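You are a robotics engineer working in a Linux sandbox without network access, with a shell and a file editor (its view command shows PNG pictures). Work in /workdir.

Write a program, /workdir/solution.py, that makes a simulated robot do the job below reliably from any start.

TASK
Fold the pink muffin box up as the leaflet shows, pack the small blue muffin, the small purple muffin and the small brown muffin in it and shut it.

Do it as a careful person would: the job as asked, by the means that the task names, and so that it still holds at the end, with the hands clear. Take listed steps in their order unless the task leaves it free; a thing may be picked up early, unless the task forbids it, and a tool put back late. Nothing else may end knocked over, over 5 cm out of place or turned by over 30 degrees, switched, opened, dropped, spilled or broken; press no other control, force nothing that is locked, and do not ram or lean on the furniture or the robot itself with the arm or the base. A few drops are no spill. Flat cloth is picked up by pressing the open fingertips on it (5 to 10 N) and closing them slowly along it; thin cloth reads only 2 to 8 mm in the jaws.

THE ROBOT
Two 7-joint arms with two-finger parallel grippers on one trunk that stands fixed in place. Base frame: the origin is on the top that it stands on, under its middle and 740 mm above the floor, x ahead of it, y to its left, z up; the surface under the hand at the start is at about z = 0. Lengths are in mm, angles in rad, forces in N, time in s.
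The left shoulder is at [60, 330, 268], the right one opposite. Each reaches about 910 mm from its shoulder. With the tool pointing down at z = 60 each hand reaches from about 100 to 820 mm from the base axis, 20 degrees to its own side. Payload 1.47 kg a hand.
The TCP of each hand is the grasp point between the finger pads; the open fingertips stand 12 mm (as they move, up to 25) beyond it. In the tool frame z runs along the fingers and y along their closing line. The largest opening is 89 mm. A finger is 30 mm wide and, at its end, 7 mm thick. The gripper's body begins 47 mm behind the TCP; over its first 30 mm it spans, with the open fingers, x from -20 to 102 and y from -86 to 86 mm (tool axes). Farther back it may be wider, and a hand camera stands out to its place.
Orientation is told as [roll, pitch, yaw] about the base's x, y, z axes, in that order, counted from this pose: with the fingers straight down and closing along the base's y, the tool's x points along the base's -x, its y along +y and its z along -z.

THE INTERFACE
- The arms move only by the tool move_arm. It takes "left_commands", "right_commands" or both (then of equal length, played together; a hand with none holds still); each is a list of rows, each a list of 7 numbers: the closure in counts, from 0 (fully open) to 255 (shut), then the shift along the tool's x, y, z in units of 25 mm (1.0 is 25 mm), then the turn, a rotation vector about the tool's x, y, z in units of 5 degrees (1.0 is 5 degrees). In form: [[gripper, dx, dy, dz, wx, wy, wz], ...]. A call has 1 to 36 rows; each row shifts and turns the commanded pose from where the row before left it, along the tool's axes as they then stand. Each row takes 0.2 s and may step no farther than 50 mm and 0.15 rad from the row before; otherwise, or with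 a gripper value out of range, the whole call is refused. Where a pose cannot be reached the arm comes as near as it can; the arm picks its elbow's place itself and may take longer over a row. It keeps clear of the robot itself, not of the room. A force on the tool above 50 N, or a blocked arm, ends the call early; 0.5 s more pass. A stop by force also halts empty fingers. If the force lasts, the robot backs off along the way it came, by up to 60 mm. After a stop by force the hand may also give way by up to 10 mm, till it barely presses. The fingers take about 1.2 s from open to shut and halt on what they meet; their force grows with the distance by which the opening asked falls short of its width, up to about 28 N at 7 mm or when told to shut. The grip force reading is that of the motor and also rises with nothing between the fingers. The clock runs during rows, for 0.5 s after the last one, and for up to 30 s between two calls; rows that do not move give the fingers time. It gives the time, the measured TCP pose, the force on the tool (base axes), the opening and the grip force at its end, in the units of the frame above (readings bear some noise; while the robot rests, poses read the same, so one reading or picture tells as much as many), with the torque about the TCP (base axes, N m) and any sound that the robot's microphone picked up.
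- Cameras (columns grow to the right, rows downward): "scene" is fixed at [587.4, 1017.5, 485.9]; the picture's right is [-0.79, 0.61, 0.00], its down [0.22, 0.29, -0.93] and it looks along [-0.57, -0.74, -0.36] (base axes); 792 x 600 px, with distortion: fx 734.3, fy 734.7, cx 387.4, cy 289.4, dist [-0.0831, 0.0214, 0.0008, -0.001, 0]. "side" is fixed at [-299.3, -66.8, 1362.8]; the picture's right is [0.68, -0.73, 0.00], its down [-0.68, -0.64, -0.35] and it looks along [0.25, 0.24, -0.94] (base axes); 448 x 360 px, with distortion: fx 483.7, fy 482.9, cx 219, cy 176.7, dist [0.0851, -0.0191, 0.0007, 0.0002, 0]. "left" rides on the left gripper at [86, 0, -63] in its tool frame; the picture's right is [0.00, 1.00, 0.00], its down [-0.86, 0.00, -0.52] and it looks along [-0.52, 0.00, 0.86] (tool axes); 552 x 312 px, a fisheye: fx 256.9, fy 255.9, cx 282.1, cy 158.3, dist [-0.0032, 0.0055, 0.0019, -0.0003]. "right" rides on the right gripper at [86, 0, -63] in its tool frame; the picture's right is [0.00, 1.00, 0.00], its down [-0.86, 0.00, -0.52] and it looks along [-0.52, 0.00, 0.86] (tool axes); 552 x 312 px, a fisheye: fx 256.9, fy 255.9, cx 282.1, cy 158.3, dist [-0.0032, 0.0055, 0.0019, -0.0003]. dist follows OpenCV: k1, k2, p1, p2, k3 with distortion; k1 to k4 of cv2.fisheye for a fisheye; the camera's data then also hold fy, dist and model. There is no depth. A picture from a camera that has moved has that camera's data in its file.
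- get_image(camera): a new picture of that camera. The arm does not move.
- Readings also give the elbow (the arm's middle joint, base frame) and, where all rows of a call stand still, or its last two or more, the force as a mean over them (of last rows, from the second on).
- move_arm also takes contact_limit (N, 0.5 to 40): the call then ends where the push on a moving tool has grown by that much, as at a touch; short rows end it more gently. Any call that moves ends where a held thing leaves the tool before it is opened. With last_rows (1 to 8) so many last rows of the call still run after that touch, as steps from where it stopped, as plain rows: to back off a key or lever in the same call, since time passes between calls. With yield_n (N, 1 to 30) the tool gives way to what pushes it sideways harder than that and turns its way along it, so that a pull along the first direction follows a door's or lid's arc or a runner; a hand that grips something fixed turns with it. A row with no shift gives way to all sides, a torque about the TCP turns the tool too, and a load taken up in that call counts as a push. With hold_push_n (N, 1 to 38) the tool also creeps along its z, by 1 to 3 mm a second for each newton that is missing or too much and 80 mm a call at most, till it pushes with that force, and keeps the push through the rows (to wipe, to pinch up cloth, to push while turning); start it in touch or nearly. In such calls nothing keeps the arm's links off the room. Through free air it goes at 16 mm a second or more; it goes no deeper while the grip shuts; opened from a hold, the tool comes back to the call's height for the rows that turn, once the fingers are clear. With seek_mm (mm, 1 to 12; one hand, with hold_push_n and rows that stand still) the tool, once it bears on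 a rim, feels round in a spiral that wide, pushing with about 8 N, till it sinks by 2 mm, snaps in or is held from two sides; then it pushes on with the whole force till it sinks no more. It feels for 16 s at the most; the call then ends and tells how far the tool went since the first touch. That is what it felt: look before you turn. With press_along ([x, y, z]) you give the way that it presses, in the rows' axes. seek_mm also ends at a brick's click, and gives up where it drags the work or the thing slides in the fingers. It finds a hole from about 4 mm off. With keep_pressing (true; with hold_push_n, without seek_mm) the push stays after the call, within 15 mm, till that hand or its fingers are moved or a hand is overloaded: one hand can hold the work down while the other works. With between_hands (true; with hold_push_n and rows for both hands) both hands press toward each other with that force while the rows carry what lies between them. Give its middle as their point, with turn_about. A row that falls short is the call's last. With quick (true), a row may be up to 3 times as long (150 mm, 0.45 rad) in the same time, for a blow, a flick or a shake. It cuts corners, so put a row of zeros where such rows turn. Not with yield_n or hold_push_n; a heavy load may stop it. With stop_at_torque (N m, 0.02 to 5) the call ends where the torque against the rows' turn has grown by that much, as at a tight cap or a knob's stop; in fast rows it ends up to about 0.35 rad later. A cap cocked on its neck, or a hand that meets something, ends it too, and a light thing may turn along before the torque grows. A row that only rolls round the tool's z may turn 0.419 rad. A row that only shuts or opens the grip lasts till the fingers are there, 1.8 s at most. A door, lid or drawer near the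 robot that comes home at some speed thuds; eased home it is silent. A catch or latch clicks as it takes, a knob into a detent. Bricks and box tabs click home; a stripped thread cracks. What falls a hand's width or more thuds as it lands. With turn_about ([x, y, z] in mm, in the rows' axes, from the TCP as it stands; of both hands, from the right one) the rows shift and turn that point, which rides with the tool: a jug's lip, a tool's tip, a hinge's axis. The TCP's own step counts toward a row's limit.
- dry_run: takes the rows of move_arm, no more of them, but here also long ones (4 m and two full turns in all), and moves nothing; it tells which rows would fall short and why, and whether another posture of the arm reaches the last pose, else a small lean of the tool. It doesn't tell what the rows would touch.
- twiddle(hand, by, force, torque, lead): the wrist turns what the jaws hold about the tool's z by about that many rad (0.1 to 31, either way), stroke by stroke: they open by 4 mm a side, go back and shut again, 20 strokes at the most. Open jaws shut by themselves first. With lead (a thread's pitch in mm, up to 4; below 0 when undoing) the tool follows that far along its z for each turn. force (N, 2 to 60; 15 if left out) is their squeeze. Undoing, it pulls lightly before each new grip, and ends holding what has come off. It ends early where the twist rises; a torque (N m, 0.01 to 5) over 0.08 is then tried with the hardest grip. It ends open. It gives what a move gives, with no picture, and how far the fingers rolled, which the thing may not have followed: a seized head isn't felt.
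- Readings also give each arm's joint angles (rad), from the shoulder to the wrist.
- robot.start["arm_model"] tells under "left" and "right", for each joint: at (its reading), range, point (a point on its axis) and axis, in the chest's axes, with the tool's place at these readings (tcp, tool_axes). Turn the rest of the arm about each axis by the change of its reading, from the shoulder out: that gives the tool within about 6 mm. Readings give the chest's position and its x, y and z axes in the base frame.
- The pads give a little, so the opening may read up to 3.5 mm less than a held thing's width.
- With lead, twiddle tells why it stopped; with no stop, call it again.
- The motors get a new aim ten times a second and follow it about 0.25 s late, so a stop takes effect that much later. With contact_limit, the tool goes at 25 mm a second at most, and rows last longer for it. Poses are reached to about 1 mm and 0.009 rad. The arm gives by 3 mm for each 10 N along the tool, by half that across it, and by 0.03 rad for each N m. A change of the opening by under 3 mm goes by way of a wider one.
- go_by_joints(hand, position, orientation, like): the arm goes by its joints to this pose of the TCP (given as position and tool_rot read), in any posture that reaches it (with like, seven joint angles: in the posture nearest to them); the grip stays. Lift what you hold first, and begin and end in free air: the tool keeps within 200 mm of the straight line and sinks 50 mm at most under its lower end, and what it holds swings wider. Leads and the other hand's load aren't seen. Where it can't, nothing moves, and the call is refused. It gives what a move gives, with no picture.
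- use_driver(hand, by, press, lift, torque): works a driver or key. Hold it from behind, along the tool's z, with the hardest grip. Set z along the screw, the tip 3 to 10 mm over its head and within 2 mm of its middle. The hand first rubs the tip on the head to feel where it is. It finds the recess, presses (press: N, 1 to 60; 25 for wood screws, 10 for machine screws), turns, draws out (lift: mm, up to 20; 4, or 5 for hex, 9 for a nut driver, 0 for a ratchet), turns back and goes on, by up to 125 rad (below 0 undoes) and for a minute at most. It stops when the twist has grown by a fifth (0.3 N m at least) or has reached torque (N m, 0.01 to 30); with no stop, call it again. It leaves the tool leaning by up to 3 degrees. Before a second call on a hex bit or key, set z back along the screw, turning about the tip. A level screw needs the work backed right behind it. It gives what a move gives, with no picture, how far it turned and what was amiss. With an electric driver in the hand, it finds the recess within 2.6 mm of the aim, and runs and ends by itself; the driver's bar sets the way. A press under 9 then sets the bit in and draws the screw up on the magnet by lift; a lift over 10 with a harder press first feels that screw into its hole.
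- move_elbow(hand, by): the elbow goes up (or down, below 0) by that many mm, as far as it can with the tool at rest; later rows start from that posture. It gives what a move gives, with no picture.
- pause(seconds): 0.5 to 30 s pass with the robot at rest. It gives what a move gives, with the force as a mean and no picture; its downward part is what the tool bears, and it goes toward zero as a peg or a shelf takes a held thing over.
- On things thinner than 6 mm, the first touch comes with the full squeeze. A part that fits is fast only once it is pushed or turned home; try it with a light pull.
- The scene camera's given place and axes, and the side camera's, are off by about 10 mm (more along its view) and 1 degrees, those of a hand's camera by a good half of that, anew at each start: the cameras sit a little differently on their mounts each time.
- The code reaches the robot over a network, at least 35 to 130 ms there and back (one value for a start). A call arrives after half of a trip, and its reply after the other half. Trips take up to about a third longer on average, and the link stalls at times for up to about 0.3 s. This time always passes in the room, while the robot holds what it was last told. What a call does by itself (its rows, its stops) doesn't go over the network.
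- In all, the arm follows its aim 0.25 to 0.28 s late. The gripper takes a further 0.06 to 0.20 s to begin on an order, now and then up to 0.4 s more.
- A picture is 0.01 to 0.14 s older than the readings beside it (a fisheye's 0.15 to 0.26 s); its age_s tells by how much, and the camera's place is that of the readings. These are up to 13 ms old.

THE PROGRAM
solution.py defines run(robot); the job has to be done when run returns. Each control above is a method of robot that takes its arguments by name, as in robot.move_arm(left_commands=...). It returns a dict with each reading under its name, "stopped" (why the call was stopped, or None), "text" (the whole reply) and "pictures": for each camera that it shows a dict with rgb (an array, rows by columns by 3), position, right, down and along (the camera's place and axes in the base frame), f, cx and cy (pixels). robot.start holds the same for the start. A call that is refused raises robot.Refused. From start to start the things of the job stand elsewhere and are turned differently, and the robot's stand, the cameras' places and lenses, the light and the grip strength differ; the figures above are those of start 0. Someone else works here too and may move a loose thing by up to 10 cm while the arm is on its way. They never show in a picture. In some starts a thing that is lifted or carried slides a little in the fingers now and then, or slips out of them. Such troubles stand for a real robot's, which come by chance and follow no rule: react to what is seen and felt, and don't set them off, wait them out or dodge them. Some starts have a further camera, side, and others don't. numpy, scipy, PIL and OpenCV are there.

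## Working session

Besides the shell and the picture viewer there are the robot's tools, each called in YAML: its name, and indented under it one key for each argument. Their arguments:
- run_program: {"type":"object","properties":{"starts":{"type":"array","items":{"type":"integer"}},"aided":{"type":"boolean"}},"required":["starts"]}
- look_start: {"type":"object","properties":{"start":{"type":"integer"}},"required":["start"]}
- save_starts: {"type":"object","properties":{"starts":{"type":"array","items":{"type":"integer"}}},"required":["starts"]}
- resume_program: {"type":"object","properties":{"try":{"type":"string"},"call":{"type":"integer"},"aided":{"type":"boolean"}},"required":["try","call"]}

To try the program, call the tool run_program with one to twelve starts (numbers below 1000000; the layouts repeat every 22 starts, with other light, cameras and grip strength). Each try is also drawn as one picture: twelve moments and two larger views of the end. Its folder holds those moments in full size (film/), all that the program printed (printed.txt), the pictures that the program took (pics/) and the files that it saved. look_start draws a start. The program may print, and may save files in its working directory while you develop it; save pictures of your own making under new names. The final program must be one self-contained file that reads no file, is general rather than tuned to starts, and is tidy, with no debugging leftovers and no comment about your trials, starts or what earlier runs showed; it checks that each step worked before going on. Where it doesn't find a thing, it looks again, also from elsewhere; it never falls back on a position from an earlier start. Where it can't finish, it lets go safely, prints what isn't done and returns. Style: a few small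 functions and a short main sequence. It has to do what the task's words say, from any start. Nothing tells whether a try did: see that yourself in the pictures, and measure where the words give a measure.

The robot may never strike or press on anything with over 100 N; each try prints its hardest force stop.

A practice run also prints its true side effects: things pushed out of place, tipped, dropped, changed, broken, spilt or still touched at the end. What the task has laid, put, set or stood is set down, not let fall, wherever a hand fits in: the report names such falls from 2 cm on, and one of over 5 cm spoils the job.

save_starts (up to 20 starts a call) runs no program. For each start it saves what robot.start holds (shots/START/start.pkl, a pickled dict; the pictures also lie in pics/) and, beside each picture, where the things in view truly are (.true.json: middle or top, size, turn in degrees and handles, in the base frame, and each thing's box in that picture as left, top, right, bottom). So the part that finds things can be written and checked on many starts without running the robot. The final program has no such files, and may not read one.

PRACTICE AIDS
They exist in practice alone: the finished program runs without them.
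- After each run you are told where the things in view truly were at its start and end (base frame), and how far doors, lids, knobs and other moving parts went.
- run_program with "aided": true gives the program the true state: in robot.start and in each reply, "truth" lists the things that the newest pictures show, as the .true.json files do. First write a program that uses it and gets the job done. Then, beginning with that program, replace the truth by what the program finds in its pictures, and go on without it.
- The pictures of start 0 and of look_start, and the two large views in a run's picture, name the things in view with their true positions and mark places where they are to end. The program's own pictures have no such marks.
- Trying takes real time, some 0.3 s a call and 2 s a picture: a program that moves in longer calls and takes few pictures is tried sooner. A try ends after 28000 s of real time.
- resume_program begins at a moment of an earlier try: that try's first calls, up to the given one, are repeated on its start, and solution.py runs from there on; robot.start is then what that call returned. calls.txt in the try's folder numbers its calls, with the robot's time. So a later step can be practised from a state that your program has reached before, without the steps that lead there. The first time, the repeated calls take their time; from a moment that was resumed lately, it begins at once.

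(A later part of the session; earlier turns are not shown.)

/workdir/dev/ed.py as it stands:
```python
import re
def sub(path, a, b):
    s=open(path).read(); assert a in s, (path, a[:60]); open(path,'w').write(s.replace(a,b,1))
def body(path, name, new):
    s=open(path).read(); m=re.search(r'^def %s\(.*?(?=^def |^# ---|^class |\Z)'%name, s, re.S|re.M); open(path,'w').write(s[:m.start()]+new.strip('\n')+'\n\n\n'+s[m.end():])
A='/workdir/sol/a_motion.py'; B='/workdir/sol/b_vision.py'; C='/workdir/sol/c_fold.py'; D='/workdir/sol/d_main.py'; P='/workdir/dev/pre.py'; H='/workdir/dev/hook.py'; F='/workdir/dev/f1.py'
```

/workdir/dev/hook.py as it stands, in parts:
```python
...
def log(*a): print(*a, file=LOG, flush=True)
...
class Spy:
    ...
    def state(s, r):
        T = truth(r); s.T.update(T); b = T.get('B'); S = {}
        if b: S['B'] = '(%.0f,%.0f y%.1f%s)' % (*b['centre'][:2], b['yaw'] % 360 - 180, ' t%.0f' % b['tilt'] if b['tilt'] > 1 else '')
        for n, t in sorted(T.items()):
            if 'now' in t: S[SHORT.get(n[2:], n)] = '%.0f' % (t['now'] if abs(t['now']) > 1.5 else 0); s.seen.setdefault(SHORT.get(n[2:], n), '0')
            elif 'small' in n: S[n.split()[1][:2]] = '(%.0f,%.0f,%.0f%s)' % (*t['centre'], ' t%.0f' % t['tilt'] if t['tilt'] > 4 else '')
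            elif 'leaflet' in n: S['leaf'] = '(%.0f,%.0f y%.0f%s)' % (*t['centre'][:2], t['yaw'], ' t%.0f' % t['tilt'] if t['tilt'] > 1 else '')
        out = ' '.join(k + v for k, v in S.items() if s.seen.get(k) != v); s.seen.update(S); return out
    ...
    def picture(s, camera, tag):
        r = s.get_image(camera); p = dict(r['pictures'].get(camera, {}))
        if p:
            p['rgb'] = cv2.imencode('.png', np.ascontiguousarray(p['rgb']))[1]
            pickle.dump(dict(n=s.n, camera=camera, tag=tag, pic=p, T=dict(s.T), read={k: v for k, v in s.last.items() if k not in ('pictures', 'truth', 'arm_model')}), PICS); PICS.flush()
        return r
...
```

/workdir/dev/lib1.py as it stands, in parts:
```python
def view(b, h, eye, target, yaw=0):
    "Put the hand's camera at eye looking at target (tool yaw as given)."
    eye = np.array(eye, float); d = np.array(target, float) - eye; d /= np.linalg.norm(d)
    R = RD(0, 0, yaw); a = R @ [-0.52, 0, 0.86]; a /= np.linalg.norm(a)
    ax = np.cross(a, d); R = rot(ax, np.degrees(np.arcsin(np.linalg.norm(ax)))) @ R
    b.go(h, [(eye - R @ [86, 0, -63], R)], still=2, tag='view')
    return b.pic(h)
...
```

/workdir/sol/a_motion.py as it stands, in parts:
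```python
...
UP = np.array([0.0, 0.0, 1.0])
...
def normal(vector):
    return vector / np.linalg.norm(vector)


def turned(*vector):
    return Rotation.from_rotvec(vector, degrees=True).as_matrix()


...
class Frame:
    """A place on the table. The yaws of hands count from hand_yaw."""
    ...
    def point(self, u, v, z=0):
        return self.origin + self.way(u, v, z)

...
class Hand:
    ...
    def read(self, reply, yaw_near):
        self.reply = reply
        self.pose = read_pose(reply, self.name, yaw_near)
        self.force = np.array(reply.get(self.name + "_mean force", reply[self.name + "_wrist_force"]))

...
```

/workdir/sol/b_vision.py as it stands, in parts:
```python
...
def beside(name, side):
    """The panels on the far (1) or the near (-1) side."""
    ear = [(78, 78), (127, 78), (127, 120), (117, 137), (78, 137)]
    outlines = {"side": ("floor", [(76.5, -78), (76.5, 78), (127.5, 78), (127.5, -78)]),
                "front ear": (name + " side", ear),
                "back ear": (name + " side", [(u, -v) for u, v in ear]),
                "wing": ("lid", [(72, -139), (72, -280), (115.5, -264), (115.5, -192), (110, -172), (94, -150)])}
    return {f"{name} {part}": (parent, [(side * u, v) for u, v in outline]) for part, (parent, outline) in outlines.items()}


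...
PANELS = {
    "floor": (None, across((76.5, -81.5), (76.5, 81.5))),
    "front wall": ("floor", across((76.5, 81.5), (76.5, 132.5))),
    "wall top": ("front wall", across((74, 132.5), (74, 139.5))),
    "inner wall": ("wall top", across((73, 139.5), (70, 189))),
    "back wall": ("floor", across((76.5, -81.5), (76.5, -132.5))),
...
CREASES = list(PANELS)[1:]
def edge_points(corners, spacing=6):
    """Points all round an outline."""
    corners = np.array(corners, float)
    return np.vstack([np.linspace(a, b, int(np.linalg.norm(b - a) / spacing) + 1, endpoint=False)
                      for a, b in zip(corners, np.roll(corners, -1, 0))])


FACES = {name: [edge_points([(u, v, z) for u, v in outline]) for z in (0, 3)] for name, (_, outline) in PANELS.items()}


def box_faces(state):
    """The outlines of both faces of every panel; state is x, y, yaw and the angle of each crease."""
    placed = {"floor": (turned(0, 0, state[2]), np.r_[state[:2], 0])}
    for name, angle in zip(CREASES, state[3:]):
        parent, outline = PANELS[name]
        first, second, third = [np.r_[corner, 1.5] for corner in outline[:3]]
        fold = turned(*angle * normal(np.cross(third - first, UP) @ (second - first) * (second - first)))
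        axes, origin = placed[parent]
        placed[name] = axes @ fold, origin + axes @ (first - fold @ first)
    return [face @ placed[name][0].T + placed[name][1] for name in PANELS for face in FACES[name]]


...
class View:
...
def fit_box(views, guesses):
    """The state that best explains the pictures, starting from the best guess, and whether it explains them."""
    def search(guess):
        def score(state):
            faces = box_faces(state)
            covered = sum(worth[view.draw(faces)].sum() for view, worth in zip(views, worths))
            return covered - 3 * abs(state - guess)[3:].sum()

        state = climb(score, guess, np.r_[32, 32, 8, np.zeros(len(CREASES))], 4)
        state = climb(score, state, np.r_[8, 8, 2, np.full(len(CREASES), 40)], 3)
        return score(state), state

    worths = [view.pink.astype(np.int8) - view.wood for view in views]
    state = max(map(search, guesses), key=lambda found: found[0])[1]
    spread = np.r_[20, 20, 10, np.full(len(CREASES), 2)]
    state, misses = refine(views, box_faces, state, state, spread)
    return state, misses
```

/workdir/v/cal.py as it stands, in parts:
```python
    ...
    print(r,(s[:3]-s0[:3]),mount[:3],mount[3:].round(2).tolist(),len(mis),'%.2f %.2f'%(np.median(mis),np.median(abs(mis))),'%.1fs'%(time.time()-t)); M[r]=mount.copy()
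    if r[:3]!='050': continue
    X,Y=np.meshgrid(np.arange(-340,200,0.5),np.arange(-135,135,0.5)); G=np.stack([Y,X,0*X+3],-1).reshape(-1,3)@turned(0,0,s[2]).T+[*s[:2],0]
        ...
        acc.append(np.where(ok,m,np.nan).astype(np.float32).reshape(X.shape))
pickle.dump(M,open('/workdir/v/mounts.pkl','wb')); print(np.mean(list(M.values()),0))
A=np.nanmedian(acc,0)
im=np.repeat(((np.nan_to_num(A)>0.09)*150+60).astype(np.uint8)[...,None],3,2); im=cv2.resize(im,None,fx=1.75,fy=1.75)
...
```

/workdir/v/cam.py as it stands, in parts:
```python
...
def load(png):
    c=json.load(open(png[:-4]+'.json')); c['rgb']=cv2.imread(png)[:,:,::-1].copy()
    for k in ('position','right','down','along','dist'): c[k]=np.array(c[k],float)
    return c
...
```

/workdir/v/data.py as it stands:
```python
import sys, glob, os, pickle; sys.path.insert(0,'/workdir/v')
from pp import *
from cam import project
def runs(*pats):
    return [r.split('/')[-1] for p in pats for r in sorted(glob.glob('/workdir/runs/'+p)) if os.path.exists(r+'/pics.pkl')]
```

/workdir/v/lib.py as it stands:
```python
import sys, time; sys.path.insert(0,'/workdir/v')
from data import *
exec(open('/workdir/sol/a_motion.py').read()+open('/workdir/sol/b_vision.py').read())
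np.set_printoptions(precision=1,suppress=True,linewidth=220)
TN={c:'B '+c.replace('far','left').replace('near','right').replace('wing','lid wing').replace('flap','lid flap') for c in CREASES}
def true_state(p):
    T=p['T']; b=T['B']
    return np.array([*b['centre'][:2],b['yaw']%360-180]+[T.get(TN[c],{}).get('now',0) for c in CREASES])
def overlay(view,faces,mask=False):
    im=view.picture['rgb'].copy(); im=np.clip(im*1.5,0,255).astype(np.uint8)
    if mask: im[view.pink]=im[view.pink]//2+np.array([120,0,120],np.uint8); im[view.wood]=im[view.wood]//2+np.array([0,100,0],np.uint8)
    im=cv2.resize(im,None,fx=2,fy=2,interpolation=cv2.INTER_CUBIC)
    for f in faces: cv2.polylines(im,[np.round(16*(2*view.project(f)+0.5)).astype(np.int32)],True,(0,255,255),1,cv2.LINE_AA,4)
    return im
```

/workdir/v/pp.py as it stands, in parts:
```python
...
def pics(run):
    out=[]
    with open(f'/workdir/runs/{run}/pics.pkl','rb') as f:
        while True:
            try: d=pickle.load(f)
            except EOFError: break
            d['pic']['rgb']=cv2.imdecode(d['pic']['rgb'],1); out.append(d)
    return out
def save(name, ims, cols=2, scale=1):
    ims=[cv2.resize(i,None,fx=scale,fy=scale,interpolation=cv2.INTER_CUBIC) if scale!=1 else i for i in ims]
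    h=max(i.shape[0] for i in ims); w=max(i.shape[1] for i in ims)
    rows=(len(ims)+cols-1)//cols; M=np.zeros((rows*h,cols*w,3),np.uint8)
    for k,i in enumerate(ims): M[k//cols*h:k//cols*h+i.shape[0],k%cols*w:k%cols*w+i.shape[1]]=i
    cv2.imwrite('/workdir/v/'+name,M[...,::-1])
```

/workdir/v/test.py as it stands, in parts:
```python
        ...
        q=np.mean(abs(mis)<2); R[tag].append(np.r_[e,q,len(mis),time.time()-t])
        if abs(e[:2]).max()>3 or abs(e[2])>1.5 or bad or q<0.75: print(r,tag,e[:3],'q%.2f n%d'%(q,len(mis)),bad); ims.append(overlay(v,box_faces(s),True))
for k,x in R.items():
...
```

View /workdir/v/a.png

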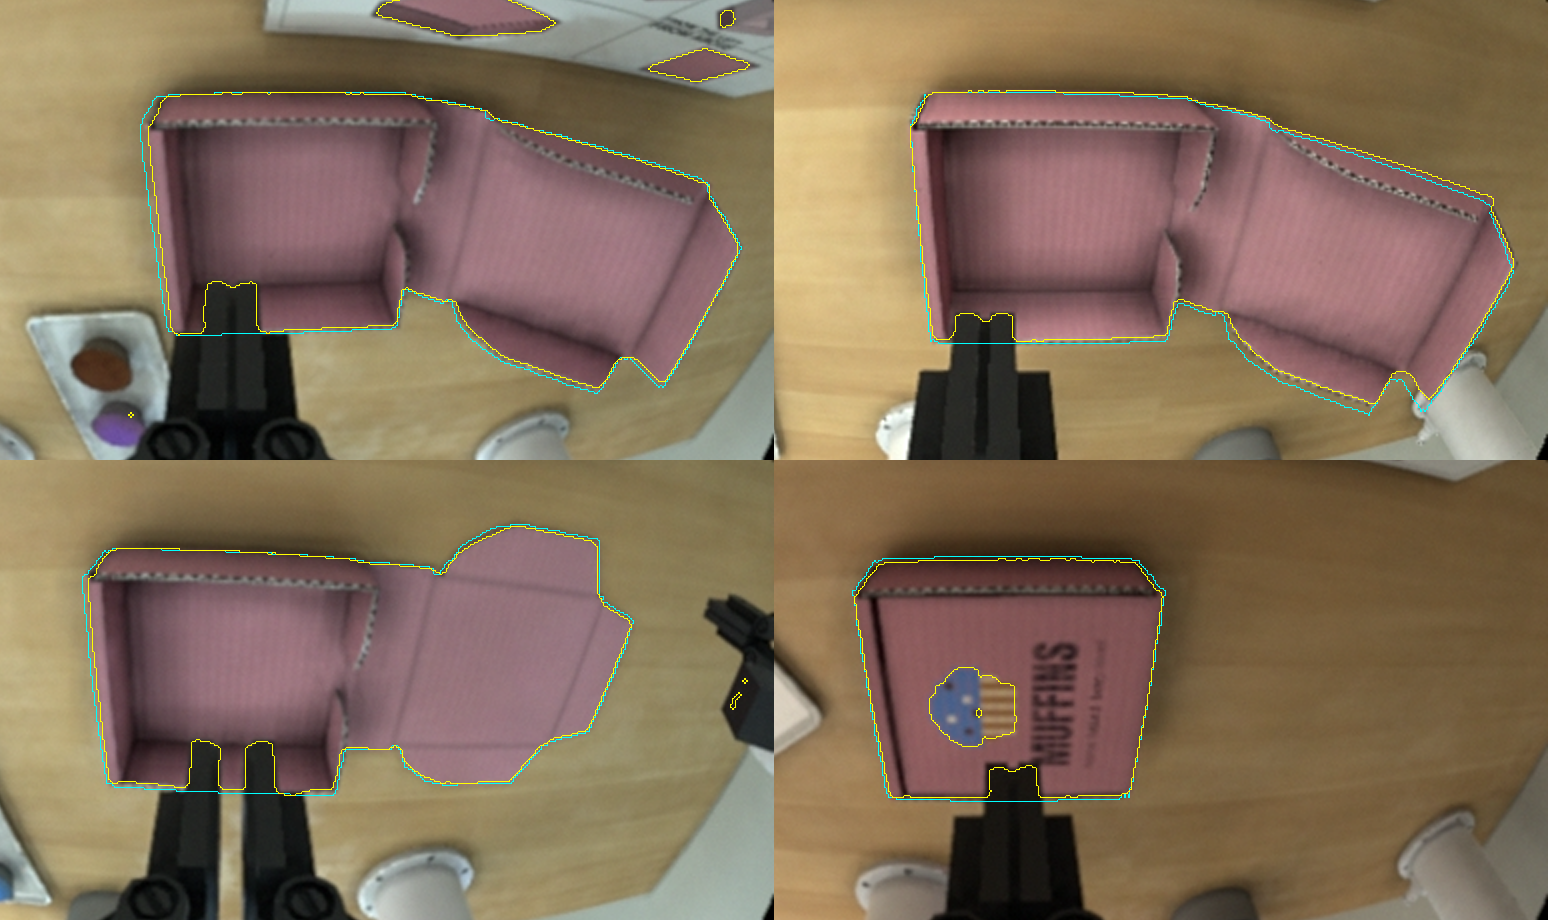

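```bash
cd /workdir; cat > /tmp/e.py <<'E'
import sys; sys.path.insert(0,'/workdir/dev')
from ed import *
sub(B,'ear = [(78, 78), (127, 78), (127, 120), (117, 137), (78, 137)]','ear = [(78, 78), (126, 78), (126, 118), (117, 137), (78, 137)]')
sub(B,'FACES = {name: [edge_points([(u, v, z) for u, v in outline]) for z in (0, 3)] for name, (_, outline) in PANELS.items()}','FACES = {name: edge_points([(u, v, 1.5) for u, v in outline]) for name, (_, outline) in PANELS.items()}')
body(B,'box_faces','''
def box_faces(state):
    """The outline of every panel; state is x, y, yaw and the angle of each crease."""
    placed = {"floor": (turned(0, 0, state[2]), np.r_[state[:2], 0])}
    for name, angle in zip(CREASES, state[3:]):
        face = FACES[name]
        fold = turned(*angle * HINGES[name])
        axes, origin = placed[PANELS[name][0]]
        placed[name] = axes @ fold, origin + axes @ (face[0] - fold @ face[0])
    return [FACES[name] @ axes.T + origin for name, (axes, origin) in placed.items()]
''')
sub(B,'\n\n\ndef box_faces','''
HINGES = {name: normal((face[1] - face[0]) * (np.cross(face.mean(0) - face[0], UP) @ (face[1] - face[0])))
          for name, face in FACES.items()}


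def box_faces''')
sub(B,'''        return score(state), state
''','''        return score(state), np.where(abs(state - guess) < tolerance, guess, state)
''')
sub(B,'''    worths = [''','''    tolerance = np.r_[0, 0, 0, np.full(len(CREASES), 15)]
    worths = [''')
sub(B,'return covered - 3 * abs(state - guess)[3:].sum()','return covered - 4 * abs(state - guess)[3:].sum() - (state[2] - guess[2]) ** 2')
E
python3 /tmp/e.py; python3 v/cal.py 2>&1 | grep -v Warn | tail -12; python3 v/test.py '052*'
```

```text
051_start3 [-1.   0.9 -0.6] [ 1.9 -3.7  1.8] [-0.51, 0.33, -0.11] 593 -0.03 0.35 0.6s
051_start5 [ 0.2 -0.9 -0.7] [-1.2 -0.3 10.1] [0.2, -0.18, 0.59] 627 0.01 0.36 0.6s
051_start6 [ 0.3 -0.   0. ] [-1.5 -4.7  8.3] [0.49, -0.71, 0.19] 609 0.00 0.38 0.5s
051_start7 [-0.3  1.   0. ] [-2.3 -1.1  6.5] [0.29, 0.38, -0.16] 624 0.02 0.38 0.5s
051_start9 [ 0.5  1.6 -0.1] [-3.2  4.8 -6.3] [0.54, -1.06, 0.42] 656 -0.04 0.37 0.5s
052_start0 [-1.2  0.6  0. ] [-2.2 -1.4  0.5] [-0.33, -0.56, -0.2] 621 -0.04 0.42 0.5s
052_start1 [-1.   0.8  0.5] [2.7 2.5 3.7] [-0.07, -0.54, -0.05] 601 -0.04 0.33 0.4s
052_start12 [ 1.1  0.5 -0.3] [-4.7  1.6  9.1] [0.53, -0.09, -0.16] 629 0.01 0.36 0.4s
052_start5 [ 0.5 -1.4 -0. ] [-2.7 -0.   9.9] [0.19, 0.04, 0.72] 627 0.00 0.44 0.5s
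052_start6 [ 0.  -0.8  0.1] [-2.1 -4.8  8.3] [0.49, -0.62, 0.14] 604 -0.02 0.38 0.4s
052_start9 [0.9 1.4 0.3] [-2.6  5.1 -6.1] [0.51, -1.2, 0.59] 653 -0.04 0.38 0.5s
[-1.3  0.   3.1  0.2 -0.3  0.1]
052_start0 near wing [-0.3 -1.9 -0.6] q0.91 n328 {'far side': '72/90'}
052_start1 packed [ 0.9 -1.1  0.4] q0.98 n296 {'far side': '75/90'}
052_start5 carried [ 3.1 -2.2 -0.4] q0.97 n300 {}
052_start5 far wing [ 3.4  0.2 -0.2] q0.97 n257 {}
052_start5 far wing [ 1.5 -1.6  0.1] q0.90 n335 {'far side': '72/90'}
052_start5 near wing [ 1.3 -1.8 -0.3] q0.91 n340 {'far side': '72/90'}
052_start5 packed [ 1.4 -2.7 -0.6] q0.92 n329 {'far side': '72/90'}
052_start9 front [3.9 0.8 0.3] q0.99 n263 {}
052_start9 back wall [3.2 1.5 0.6] q0.95 n265 {}
flat       mean [ 0.1 -0.1  0.1] sd [0.9 1.2 0.3] q 0.98 n 244 t 0.4 ang sd [0 0 0 0 0 0 0 0 0 0 0 0 0 0]
far side   mean [ 1.   0.1 -0.3] sd [1.4 0.5 0.2] q 0.91 n 238 t 1.0 ang sd [0 0 0 0 0 0 1 1 1 0 1 0 0 0]
carried    mean [ 1.1 -0.4 -0.1] sd [1.2 1.  0.3] q 0.91 n 229 t 0.9 ang sd [1 1 1 0 0 0 1 1 1 1 1 1 1 0]
near side  mean [1.1 0.6 0.1] sd [1.3 0.7 0.5] q 0.92 n 301 t 0.8 ang sd [0 0 0 0 0 0 1 1 1 0 0 1 1 0]
ears       mean [ 1.3 -0.6 -0.1] sd [1.2 0.8 0.3] q 0.96 n 240 t 0.9 ang sd [0 0 0 0 0 0 1 1 0 0 0 0 1 0]
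front      mean [1.4 0.  0.1] sd [1.9 0.5 0.5] q 0.97 n 220 t 0.9 ang sd [0 1 1 0 0 0 0 0 0 0 0 0 1 0]
far wing   mean [ 1.4 -0.3 -0. ] sd [1.3 0.8 0.4] q 0.90 n 237 t 0.7 ang sd [0 1 1 0 0 0 6 0 0 2 0 0 1 0]
near wing  mean [ 0.8 -0.7  0. ] sd [1.  1.1 0.4] q 0.91 n 260 t 0.7 ang sd [1 1 1 0 0 0 8 0 0 1 0 0 1 1]
flap       mean [ 1.  -0.7  0.1] sd [0.9 1.5 0.5] q 0.97 n 255 t 0.7 ang sd [1 1 1 0 0 3 0 0 0 1 0 0 1 1]
back wall  mean [1.9 0.4 0.4] sd [1.1 1.4 0.4] q 0.92 n 258 t 1.0 ang sd [1 1 1 1 1 4 0 0 0 1 0 0 1 1]
packed     mean [ 1.5 -0.1  0.2] sd [0.9 1.6 0.4] q 0.92 n 257 t 1.0 ang sd [1 1 1 1 1 3 8 0 0 1 0 0 1 1]
shut       mean [ 1.8 -0.8  0.1] sd [0.9 1.  0.3] q 0.92 n 170 t 1.0 ang sd [0 1 1 0 1 1 0 0 0 1 0 0 1 2]
pushed     mean [ 1.3 -1.   0.2] sd [1.1 0.7 0.3] q 0.91 n 173 t 1.0 ang sd [0 1 1 0 1 1 0 0 0 1 1 0 0 2]
```

```bash
cd /workdir; cat > /tmp/e.py <<'E'
import sys; sys.path.insert(0,'/workdir/dev')
from ed import *
s=open(B).read(); s=s[:s.index('def box_faces')]
s+='''def box_faces(state, eye):
    """The outline of the face that each panel turns to the eye; state is x, y, yaw and the angle of each crease."""
    placed = {"floor": (turned(0, 0, state[2]), np.r_[state[:2], 0])}
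    for name, angle in zip(CREASES, state[3:]):
        fold, hinge = turned(*angle * HINGES[name]), FACES[name][0]
        axes, origin = placed[PANELS[name][0]]
        placed[name] = axes @ fold, origin + axes @ (hinge - fold @ hinge)
    return [FACES[name] @ axes.T + origin + 1.5 * axes[:, 2] * np.tanh((eye - origin) @ axes[:, 2] / 20)
            for name, (axes, origin) in placed.items()]


def leaflet_face(place, margin=0):
    """The lower part of the leaflet's sloping board."""
    foot, top = -margin, 200
    return [edge_points([Frame(*place).point(0.5 * s - 96, side * (210 + margin), 0.866 * s)
                         for s, side in ((foot, -1), (foot, 1), (top, 1), (top, -1))], 20)]


def morph(mask, operation, size):
    kernel = cv2.getStructuringElement(cv2.MORPH_ELLIPSE, (size, size))
    return cv2.morphologyEx(mask.astype(np.uint8), operation, kernel) > 0


def depth_in(mask):
    return cv2.distanceTransform(mask.astype(np.uint8), cv2.DIST_L2, cv2.DIST_MASK_PRECISE)


def sample(image, pixels):
    return map_coordinates(image.astype(np.float32), pixels.T[::-1], order=1)


class View:
    """A hand camera's picture, sorted by colour. mount corrects the camera's place by a shift and a turn."""

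    def __init__(self, picture, mount):
        self.picture, self.mount, self.eye = picture, mount, np.array(picture["position"])
        self.axes = np.array([picture[axis] for axis in ("right", "down", "along")])
        light = cv2.GaussianBlur(picture["rgb"].astype(np.float32), (0, 0), 0.8)
        red, green, blue = np.log(light + 4).transpose(2, 0, 1)
        magenta, warmth, brightness = red + blue - 2 * green, red - blue, light.max(2)
        pink = (0.09 < magenta) & (magenta < 0.7) & (abs(warmth - 0.3) < 0.35) & (brightness > 15)
        warmth -= np.median(warmth[pink]) if pink.sum() > 500 else 0.3
        self.pink = morph(morph(pink, cv2.MORPH_OPEN, 3), cv2.MORPH_CLOSE, 5)
        self.wood = morph((brightness > 30) & (magenta < 0.09) & (warmth > 0.02), cv2.MORPH_OPEN, 3) & ~self.pink
        self.white = (brightness > 45) & (warmth > -0.4) & ~self.pink & ~self.wood
        self.muffins = {"blue": (warmth < -0.6) & (magenta < 0.3) & (brightness > 35),
                        "purple": (magenta > 0.55) & (warmth < -0.25),
                        "brown": (red - green > 0.33) & (blue - green < -0.2) & (warmth > 0.35)}

    def project(self, points):
        lens = self.picture
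        x, y, z = ((points - self.eye) @ (turned(*self.mount[3:]) @ self.axes).T + self.mount[:3]).T
        radius = np.hypot(x, y) + 1e-9
        angle = np.arctan2(radius, z)
        scale = angle * np.polyval([*lens["dist"][::-1], 1], np.minimum(angle, 1.4) ** 2) / radius
        return np.c_[lens["cx"] + lens["f"] * scale * x, lens["cy"] + lens["fy"] * scale * y]

    def draw(self, faces):
        mask = np.zeros(self.pink.shape, np.uint8)
        pixels = np.round(16 * self.project(np.vstack(faces))).astype(np.int32)
        for outline in np.split(pixels, np.cumsum([len(face) for face in faces])[:-1]):
            cv2.fillPoly(mask, [outline], 1, shift=4)
        return mask > 0

    def patches(self, mask, z):
        """The patches of a mask as they would lie on the table at this height: middle, area and width of each."""
        x, y = np.meshgrid(np.arange(-100, 620, 2), np.arange(-600, 800, 2))
        laid = sample(mask, self.project(np.c_[x.ravel(), y.ravel(), np.full(x.size, z)])).reshape(x.shape) > 0.5
        laid = morph(morph(laid, cv2.MORPH_CLOSE, 3), cv2.MORPH_OPEN, 5).astype(np.uint8)
        for outline in cv2.findContours(laid, cv2.RETR_EXTERNAL, cv2.CHAIN_APPROX_NONE)[0]:
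            moments = cv2.moments(outline)
            middle = 2 * np.array([moments["m10"], moments["m01"]]) / max(moments["m00"], 1) + [x[0, 0], y[0, 0]]
            yield middle, 4 * moments["m00"], 4 * cv2.minEnclosingCircle(outline)[1]


def climb(score, state, steps, rounds):
    """Search along each number of the state in turn, with ever finer steps."""
    best = score(state)
    for halving in range(rounds):
        moves, better = np.diag(steps)[np.nonzero(steps)] / 2 ** halving, True
        while better:
            better = False
            for move in (*moves, *-moves):
                while (trial := score(state + move)) > best:
                    state, best, better = state + move, trial, True
    return state


def outline_misfit(view, state):
    """A function of the state: how far the box's outline lies from the pink one, where that meets the table."""
    faces = box_faces(state, view.eye)
    pixels = view.project(np.vstack(faces))
    hidden = morph(~view.pink & ~view.wood, cv2.MORPH_OPEN, 5)
    hidden[[0, -1]] = hidden[:, [0, -1]] = True
    inside = depth_in(morph(view.draw(faces), cv2.MORPH_CLOSE, 7))
    used = (sample(inside, pixels) < 1.5) & (sample(depth_in(~hidden), pixels) > 5)
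    distance = cv2.GaussianBlur(depth_in(~view.pink) - depth_in(view.pink), (0, 0), 1)
    return lambda tried: sample(distance, view.project(np.vstack(box_faces(tried, view.eye))[used]))


def refine(views, numbers, spread, state_of):
    """Nudge the numbers until the outline fits. Returns them and the misses in pixels."""
    def misses_at(tried):
        return np.concatenate([misfit(state_of(tried)) for misfit in misfits])

    expected = numbers
    for scale in (6, 4, 3, 2, 1.5, 1.5, 1, 1):
        misfits = [outline_misfit(view, state_of(numbers)) for view in views]
        misses = misses_at(numbers)
        slopes = np.array([(misses_at(numbers + nudge) - misses) / 0.1 for nudge in 0.1 * np.eye(len(numbers))])
        weighted = slopes * 0.3 / (1 + (misses / scale) ** 2)
        pull = weighted @ misses + (numbers - expected) / spread ** 2
        numbers = numbers - np.linalg.solve(weighted @ slopes.T + np.diag(1 / spread ** 2), pull)
    return numbers, misses_at(numbers)


def calibrate(views, state):
    """Correct the camera's mount, which the views share, from pictures of the blank at rest."""
    def state_of(numbers):
        views[0].mount[:] = numbers[3:]
        return np.r_[numbers[:3], state[3:]]

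    return refine(views, np.r_[state[:3], np.zeros(6)], np.array([50, 50, 20, 4, 4, 6, 0.6, 0.6, 0.6]), state_of)


def fit_box(views, guesses):
    """The state that best explains the pictures, searched from each guess, and its misses."""
    def search(guess):
        def score(state):
            covered = sum(worth[view.draw(box_faces(state, view.eye))].sum() for view, worth in zip(views, worths))
            return covered - 5 * abs(state - guess)[3:].sum() - (state[2] - guess[2]) ** 2

        state = climb(score, guess, np.r_[32, 32, 8, 0 * each], 4)
        state = climb(score, state, np.r_[8, 8, 2, 40 * each], 3)
        return score(state), np.where(abs(state - guess) < np.r_[0, 0, 0, 15 * each], guess, state)

    each, worths = np.ones(len(CREASES)), [view.pink.astype(np.int8) - view.wood for view in views]
    state = max(map(search, guesses), key=lambda found: found[0])[1]
    return refine(views, state, np.r_[20, 20, 10, 2 * each], lambda numbers: numbers)


def find_leaflet(view, guesses):
    """The place of the white board, which has the table or the blank round it, or None."""
    def score(place):
        return 2 * worth[view.draw(leaflet_face(place))].sum() - worth[view.draw(leaflet_face(place, 25))].sum()

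    worth = view.white.astype(np.int8) - view.wood - view.pink
    place = max((climb(score, np.array(guess, float), [32, 32, 8], 5) for guess in guesses), key=score)
    board = view.draw(leaflet_face(place))
    border = view.draw(leaflet_face(place, 25)) & ~board
    print(board.sum(), '%.2f %.2f %.2f' % (view.white[board].mean(), view.pink[board].mean(), view.white[border].mean()), end=' ')
    if board.sum() > 8000 and view.white[board].mean() > 0.45 > view.white[border].mean():
        return Frame(*place)
    return None


def find_muffins(view):
    """The place of each muffin in sight: a round patch of its colour and size."""
    found = {}
    for colour, mask in view.muffins.items():
        flaws = [(abs(np.log(max(area, 1) / 2100)) + 2 * abs(np.log(width / 55)), *middle)
                 for middle, area, width in view.patches(mask, 29)]
        if flaws and min(flaws)[0] < 0.9:
            found[colour] = np.array(min(flaws)[1:])
    return found
'''
open(B,'w').write(s)
sub('/workdir/v/test.py','box_faces(s)','box_faces(s,v.eye)')
E
python3 /tmp/e.py; python3 v/cal.py 2>&1 | grep -v Warn | tail -12; python3 v/test.py '052*,051*'
cat > v/test2.py <<'E'
exec(open('/workdir/v/lib.py').read())
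M=pickle.load(open('/workdir/v/mounts.pkl','rb'))
for r in runs(*sys.argv[1].split(',')):
    for p in pics(r):
        if p['tag'] in('leaflet','first','leaflet2'):
            v=View(p['pic'],M.get(r,np.zeros(6)) if p['camera']=='left' else np.zeros(6)); t=p['T']['box leaflet']; t0=time.time()
            f=find_leaflet(v,[(410,y,0) for y in(-240,-120,0,120,240)] if p['tag']!='leaflet2' else [(600,t['centre'][1]+30,0)])
            print(r,p['tag'],f and np.r_[f.origin[:2]-t['centre'][:2],f.yaw-t['yaw']-90],'%.1f'%(time.time()-t0))
E
python3 v/test2.py '050*'
```

```text
049_start1 [-0.6  0.2  0. ] [1.8 2.8 4.9] [0.05, -0.49, -0.01] 620 -0.02 0.35 0.9s
049_start12 [ 1.2 -0.2  0.1] [-5.   0.4 10.5] [0.43, 0.02, -0.46] 612 0.03 0.40 0.9s
049_start3 [-1.1  0.  -0.3] [ 0.9 -3.4  3.4] [-0.41, 0.42, 0.0] 601 0.00 0.35 1.0s
049_start5 [ 0.2 -0.1  0.3] [ 0.4 -1.2 11.4] [0.25, -0.41, 0.49] 610 0.02 0.37 1.1s
049_start6 [0.2 0.5 0.6] [-1.5 -5.2 10.1] [0.5, -0.71, 0.32] 596 0.02 0.38 1.1s
049_start9 [0.2 1.5 0. ] [-3.   4.4 -4.7] [0.55, -1.11, 0.61] 635 -0.00 0.37 1.0s
050_start0 [-1.5  0.7  0.2] [-2.3 -3.   2.1] [-0.51, -0.54, -0.13] 599 -0.03 0.39 1.0s
Traceback (most recent call last):
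  File "/workdir/v/cal.py", line 12, in <module>
    uv=v.project(G); m=sample(v.magenta,uv); ok=(sample((v.pink|v.wood).astype(float),uv)>0.5)&(uv[:,0]>0)&(uv[:,0]<551)&(uv[:,1]>0)&(uv[:,1]<311)
                              ^^^^^^^^^
AttributeError: 'View' object has no attribute 'magenta'
052_start6 near wing [ 0.1 -2.2 -0.3] q0.86 n214 {'near wing': '-3/92'}
051_start0 near wing [-0.9 -1.8  0.3] q0.93 n215 {'near wing': '-4/88'}
051_start0 shut [-1.1  1.6 -0.3] q0.52 n185 {'back wall': '10/51', 'lid': '93/51', 'flap': '66/51'}
051_start0 pushed [-2.5  2.4 -1.2] q0.52 n171 {'back wall': '10/50', 'lid': '93/50', 'near wing': '70/88'}
051_start1 near wing [-1.3 -1.1 -0.2] q0.91 n204 {'near wing': '-4/92'}
051_start1 shut [-1.4 10.8 -0.4] q0.52 n176 {'front wall': '109/89', 'back wall': '10/51', 'lid': '94/53', 'far side': '110/90', 'near back ear': '71/89'}
051_start1 pushed [-18.5 -28.7  -0.2] q0.56 n122 {'wall top': '129/86', 'inner wall': '111/93', 'back wall': '94/49', 'lid': '-1/51', 'flap': '68/90', 'far side': '50/90', 'far front ear': '52/90', 'far back ear': '71/88', 'near side': '108/90'}
051_start12 near wing [ 1.6  1.4 -0.3] q0.97 n242 {'far wing': '71/92'}
051_start12 back wall [-0.2 -0.5 -0.6] q0.97 n213 {'wall top': '109/88'}
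051_start12 shut [-0.9  2.2 -1.4] q0.49 n165 {'back wall': '8/49', 'lid': '91/45', 'flap': '66/74'}
051_start12 pushed [0.8 1.1 0. ] q0.94 n171 {'inner wall': '119/92', 'lid': '51/43'}
051_start3 shut [-4.8  5.2 -4.7] q0.47 n172 {'back wall': '0/49', 'lid': '93/44', 'flap': '86/67', 'near wing': '59/92'}
051_start3 pushed [-1.1  3.  -0.3] q0.96 n130 {'back wall': '40/48', 'lid': '51/42'}
051_start5 near wing [ 1.3 -0.2 -0.1] q0.99 n253 {'far wing': '71/88'}
051_start5 shut [-1.2  3.1 -1.5] q0.46 n168 {'back wall': '10/51', 'lid': '93/50', 'flap': '66/49', 'near wing': '70/90'}
051_start5 pushed [-0.9  1.8 -1.3] q0.56 n168 {'back wall': '9/49', 'lid': '92/48', 'flap': '66/58', 'near wing': '70/90'}
051_start6 shut [ 0.6  0.7 -0.5] q0.52 n182 {'back wall': '9/51', 'lid': '92/49', 'flap': '66/53'}
051_start6 pushed [-0.1  1.1 -1.6] q0.49 n172 {'back wall': '8/48', 'lid': '91/47', 'near wing': '70/88'}
051_start7 shut [-0.2  2.6 -1.2] q0.55 n163 {'back wall': '8/50', 'lid': '92/45', 'flap': '66/90'}
051_start7 pushed [ 0.5  2.5 -0.5] q0.94 n171 {'wall top': '116/87', 'back wall': '40/48', 'lid': '52/44', 'flap': '68/90', 'near wing': '71/89'}
051_start9 shut [-0.1  2.7 -0.3] q0.61 n189 {'back wall': '11/69', 'lid': '94/50', 'flap': '66/54'}
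051_start9 pushed [-0.5  4.1 -1.5] q0.56 n174 {'back wall': '9/49', 'lid': '93/50', 'flap': '66/58', 'near wing': '70/88'}
flat       mean [ 0.1 -0.  -0.1] sd [0.8 0.9 0.3] q 0.98 n 238 t 0.7 ang sd [0 0 0 0 0 0 0 0 0 0 0 0 0 0]
far side   mean [ 0.2  0.3 -0.1] sd [0.8 0.8 0.3] q 0.93 n 225 t 1.3 ang sd [0 0 0 0 0 0 1 1 1 0 0 0 0 0]
carried    mean [ 0.3  0.  -0. ] sd [1.  1.1 0.2] q 0.90 n 186 t 1.2 ang sd [1 1 1 0 0 0 1 1 1 0 1 1 1 0]
near side  mean [0.1 0.4 0.1] sd [1.  0.8 0.5] q 0.91 n 264 t 1.1 ang sd [0 0 0 0 0 0 1 1 1 0 1 1 1 0]
ears       mean [ 0.5 -0.5 -0.2] sd [0.9 0.8 0.4] q 0.94 n 228 t 1.2 ang sd [0 0 0 0 0 0 1 1 1 0 1 0 1 0]
front      mean [0.3 0.4 0.1] sd [1.3 0.9 0.4] q 0.94 n 196 t 1.2 ang sd [0 1 1 0 0 0 0 0 1 0 1 0 1 0]
far wing   mean [ 0.5  0.1 -0.2] sd [1.1 1.  0.4] q 0.96 n 179 t 1.1 ang sd [1 1 1 0 0 0 0 0 1 2 0 0 1 0]
near wing  mean [ 0.2 -0.1 -0.1] sd [1.1 1.2 0.4] q 0.86 n 192 t 1.1 ang sd [ 1  1  1  0  0  0  0  0  1  7  0  0  1 39]
flap       mean [ 0.1 -0.3  0. ] sd [0.9 1.3 0.4] q 0.94 n 185 t 1.0 ang sd [1 1 1 1 0 3 0 0 1 1 0 0 1 1]
back wall  mean [ 0.4 -0.5  0.1] sd [1.  1.2 0.4] q 0.96 n 171 t 1.5 ang sd [1 5 1 1 1 3 0 0 1 1 0 0 1 1]
packed     mean [ 0.3 -0.2 -0. ] sd [0.8 1.2 0.4] q 0.96 n 177 t 1.4 ang sd [1 1 1 1 1 3 0 0 1 1 0 0 1 1]
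shut       mean [-0.1  1.4 -0.5] sd [1.5 2.7 1.1] q 0.46 n 118 t 1.4 ang sd [ 4  1  1 21 22  9  5  0  0  1  0  0  4  8]
pushed     mean [-1.5 -0.9 -0.4] sd [4.8 7.8 0.7] q 0.49 n 113 t 1.5 ang sd [ 1 12  9 22 26  9 10 10  5  1  5  0  0  9]
36764 0.75 0.24 0.05 050_start0 leaflet [-3.  -5.   0.5] 0.4
32723 0.64 0.19 0.04 050_start0 first [-3. -5.  0.] 0.4
36189 0.75 0.21 0.09 050_start0 leaflet2 [-2. -2.  1.] 0.1
35195 0.79 0.17 0.40 050_start1 leaflet [ 44.  -26.   -2.5] 0.5
32167 0.66 0.17 0.08 050_start1 first [-2. -8.  1.] 0.5
36144 0.75 0.22 0.10 050_start1 leaflet2 [-1.  -2.   0.5] 0.1
37753 0.83 0.13 0.01 050_start12 leaflet [-2.  1.  0.] 0.8
33494 0.64 0.12 0.02 050_start12 first [-4.  1.  0.] 0.6
36273 0.84 0.13 0.12 050_start12 leaflet2 [-3.  0.  0.] 0.1
35458 0.71 0.23 0.37 050_start16 leaflet [54. 32. -3.] 0.4
30937 0.67 0.19 0.02 050_start16 first [-2.  0.  0.] 0.5
36264 0.74 0.22 0.10 050_start16 leaflet2 [1. 0. 0.] 0.1
36763 0.81 0.12 0.25 050_start2 leaflet [ 15.  -25.   13.5] 0.6
31707 0.69 0.11 0.23 050_start2 first [  7.  -17.    5.5] 0.4
38884 0.80 0.18 0.11 050_start2 leaflet2 [-2. -2.  0.] 0.1
38891 0.81 0.18 0.43 050_start3 leaflet [50.  48.  -3.5] 0.7
33468 0.75 0.15 0.43 050_start3 first [56. 46.  0.] 0.4
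36281 0.79 0.20 0.22 050_start3 leaflet2 [6. 4. 0.] 0.1
33222 0.76 0.19 0.41 050_start4 leaflet [ 63. -34.  -4.] 0.6
33362 0.63 0.20 0.20 050_start4 first [11. -6.  0.] 0.5
37654 0.78 0.19 0.13 050_start4 leaflet2 [1. 4. 0.] 0.1
37245 0.79 0.19 0.07 050_start5 leaflet [ 3. -4. -1.] 0.5
33155 0.68 0.17 0.05 050_start5 first [ 3.  -4.  -0.5] 0.5
32097 0.75 0.16 0.46 050_start5 leaflet2 None 0.1
34977 0.74 0.15 0.42 050_start6 leaflet [ 35.   -3.  -14.5] 0.6
32485 0.53 0.16 0.35 050_start6 first [ 15.   5. -13.] 0.4
37547 0.84 0.13 0.01 050_start7 leaflet [ 1. -4.  0.] 0.5
33048 0.67 0.12 0.01 050_start7 first [-1. -4.  0.] 0.5
36388 0.83 0.14 0.12 050_start7 leaflet2 [ 2. -4.  0.] 0.1
27979 0.83 0.15 0.06 050_start9 leaflet [ 10.  -10.    0.5] 0.5
26047 0.76 0.13 0.24 050_start9 first [26. -6.  5.] 0.4
38195 0.82 0.15 0.09 050_start9 leaflet2 [-5. -2.  2.] 0.1
```

```bash
cd /workdir; cat > /tmp/e.py <<'E'
import sys; sys.path.insert(0,'/workdir/dev')
from ed import *
body(B,'leaflet_face','''
def leaflet_face(place, margin=0):
    """The lower part of the leaflet's sloping board; place is the middle of its foot and its yaw."""
    foot, top = -margin, 100
    return [edge_points([Frame(*place).point(0.5 * s, side * (210 + margin), 0.866 * s)
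                         for s, side in ((foot, -1), (foot, 1), (top, 1), (top, -1))], 20)]
''')
sub(B,"leaflet_face(place, 25))].sum()","leaflet_face(place, 35))].sum()")
sub(B,"leaflet_face(place, 25)) &","leaflet_face(place, 35)) &")
sub(B,"worth = view.white.astype(np.int8) - view.wood - view.pink","worth = view.white.astype(np.int8) - view.wood - 0.5 * view.pink")
sub(B,"board.sum() > 8000","board.sum() > 4000")
sub('/workdir/v/test2.py',"(410,y,0)","(315,y,0)")
sub('/workdir/v/test2.py',"(600,t","(505,t")
sub('/workdir/v/test2.py',"f.origin[:2]-t","f.point(96,0)[:2]-t")
s=open('/workdir/v/cal.py').read(); s=s[:s.index("    if r[:3]!='050'")]+"pickle.dump(M,open('/workdir/v/mounts.pkl','wb')); print(np.mean(list(M.values()),0))\n"; open('/workdir/v/cal.py','w').write(s)
E
python3 /tmp/e.py; python3 v/cal.py | tail -1; python3 v/test2.py '050*'
```

```text
[-1.3 -0.7  4.4  0.2 -0.3  0.1]
14702 0.74 0.26 0.04 050_start0 leaflet [-2.1 -4.4  0. ] 0.6
12488 0.71 0.23 0.04 050_start0 first [-2.1 -5.2 -0.5] 0.6
14521 0.76 0.24 0.05 050_start0 leaflet2 [1. 0. 0.] 0.1
14472 0.75 0.24 0.05 050_start1 leaflet [-3.  -9.5  0.5] 0.7
12102 0.72 0.22 0.05 050_start1 first [-1.1 -8.6  1. ] 0.6
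14595 0.76 0.24 0.04 050_start1 leaflet2 [2. 0. 0.] 0.1
15055 0.78 0.22 0.04 050_start12 leaflet [-0.5  2.3  0. ] 0.6
12768 0.65 0.22 0.03 050_start12 first [-2.5  2.3  0. ] 0.5
14672 0.78 0.22 0.03 050_start12 leaflet2 [-2.  0.  0.] 0.1
13984 0.76 0.24 0.02 050_start16 leaflet [0.6 0.4 0. ] 0.7
11361 0.74 0.24 0.03 050_start16 first [-1.4 -1.6  0. ] 0.5
14762 0.76 0.23 0.01 050_start16 leaflet2 [2. 0. 0.] 0.1
14344 0.77 0.20 0.27 050_start2 leaflet [  5.9 -10.    8. ] 0.5
11001 0.75 0.22 0.01 050_start2 first [-6.1 -7.  -1. ] 0.7
15504 0.76 0.23 0.03 050_start2 leaflet2 [-1. -2.  0.] 0.1
14644 0.91 0.09 0.60 050_start3 leaflet None 0.6
12525 0.82 0.17 0.48 050_start3 first None 0.4
14834 0.75 0.24 0.04 050_start3 leaflet2 [7. 2. 0.] 0.1
14985 0.74 0.26 0.11 050_start4 leaflet [ 8.  -9.2 -0.5] 0.6
13172 0.69 0.26 0.10 050_start4 first [12.  -8.3  0. ] 0.6
15190 0.77 0.23 0.04 050_start4 leaflet2 [ 2.   1.2 -0.5] 0.1
14937 0.76 0.24 0.05 050_start5 leaflet [ 4.  -2.5 -0.5] 0.6
12708 0.72 0.23 0.05 050_start5 first [ 4.  -3.7  0. ] 0.6
13885 0.81 0.19 0.44 050_start5 leaflet2 [69.8 32.7  4. ] 0.1
15019 0.77 0.21 0.40 050_start6 leaflet [ 16.   -1.3 -12. ] 0.5
10785 0.62 0.17 0.25 050_start6 first [ 12.7 101.2 -22.5] 0.5
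14874 0.76 0.23 0.00 050_start7 leaflet [-0.1 -5.   0. ] 0.5
12500 0.69 0.21 0.04 050_start7 first [-0.1 -5.   0. ] 0.5
14758 0.77 0.22 0.00 050_start7 leaflet2 [ 1. -4.  0.] 0.1
11416 0.77 0.22 0.04 050_start9 leaflet [10.6 -9.2  0.5] 0.5
9954 0.76 0.22 0.03 050_start9 first [12.6 -9.2  0.5] 0.6
15295 0.76 0.23 0.04 050_start9 leaflet2 [ 0. -2.  0.] 0.1
```

```bash
cd /workdir; cat > /tmp/a.py <<'E'
exec(open('/workdir/v/lib.py').read())
ims=[]
for r,tag in (('050_start3','first'),('050_start6','first'),('050_start5','leaflet2'),('050_start2','leaflet')):
    p=[p for p in pics(r) if p['tag']==tag][0]; v=View(p['pic'],np.zeros(6)); t=p['T']['box leaflet']
    f=Frame(*t['centre'][:2],t['yaw']+90); ims.append(overlay(v,leaflet_face([*f.point(-96,0)[:2],f.yaw]),True))
save('a.png',ims,2,0.7)
E
python3 /tmp/a.py
```

```text
(no output)
```

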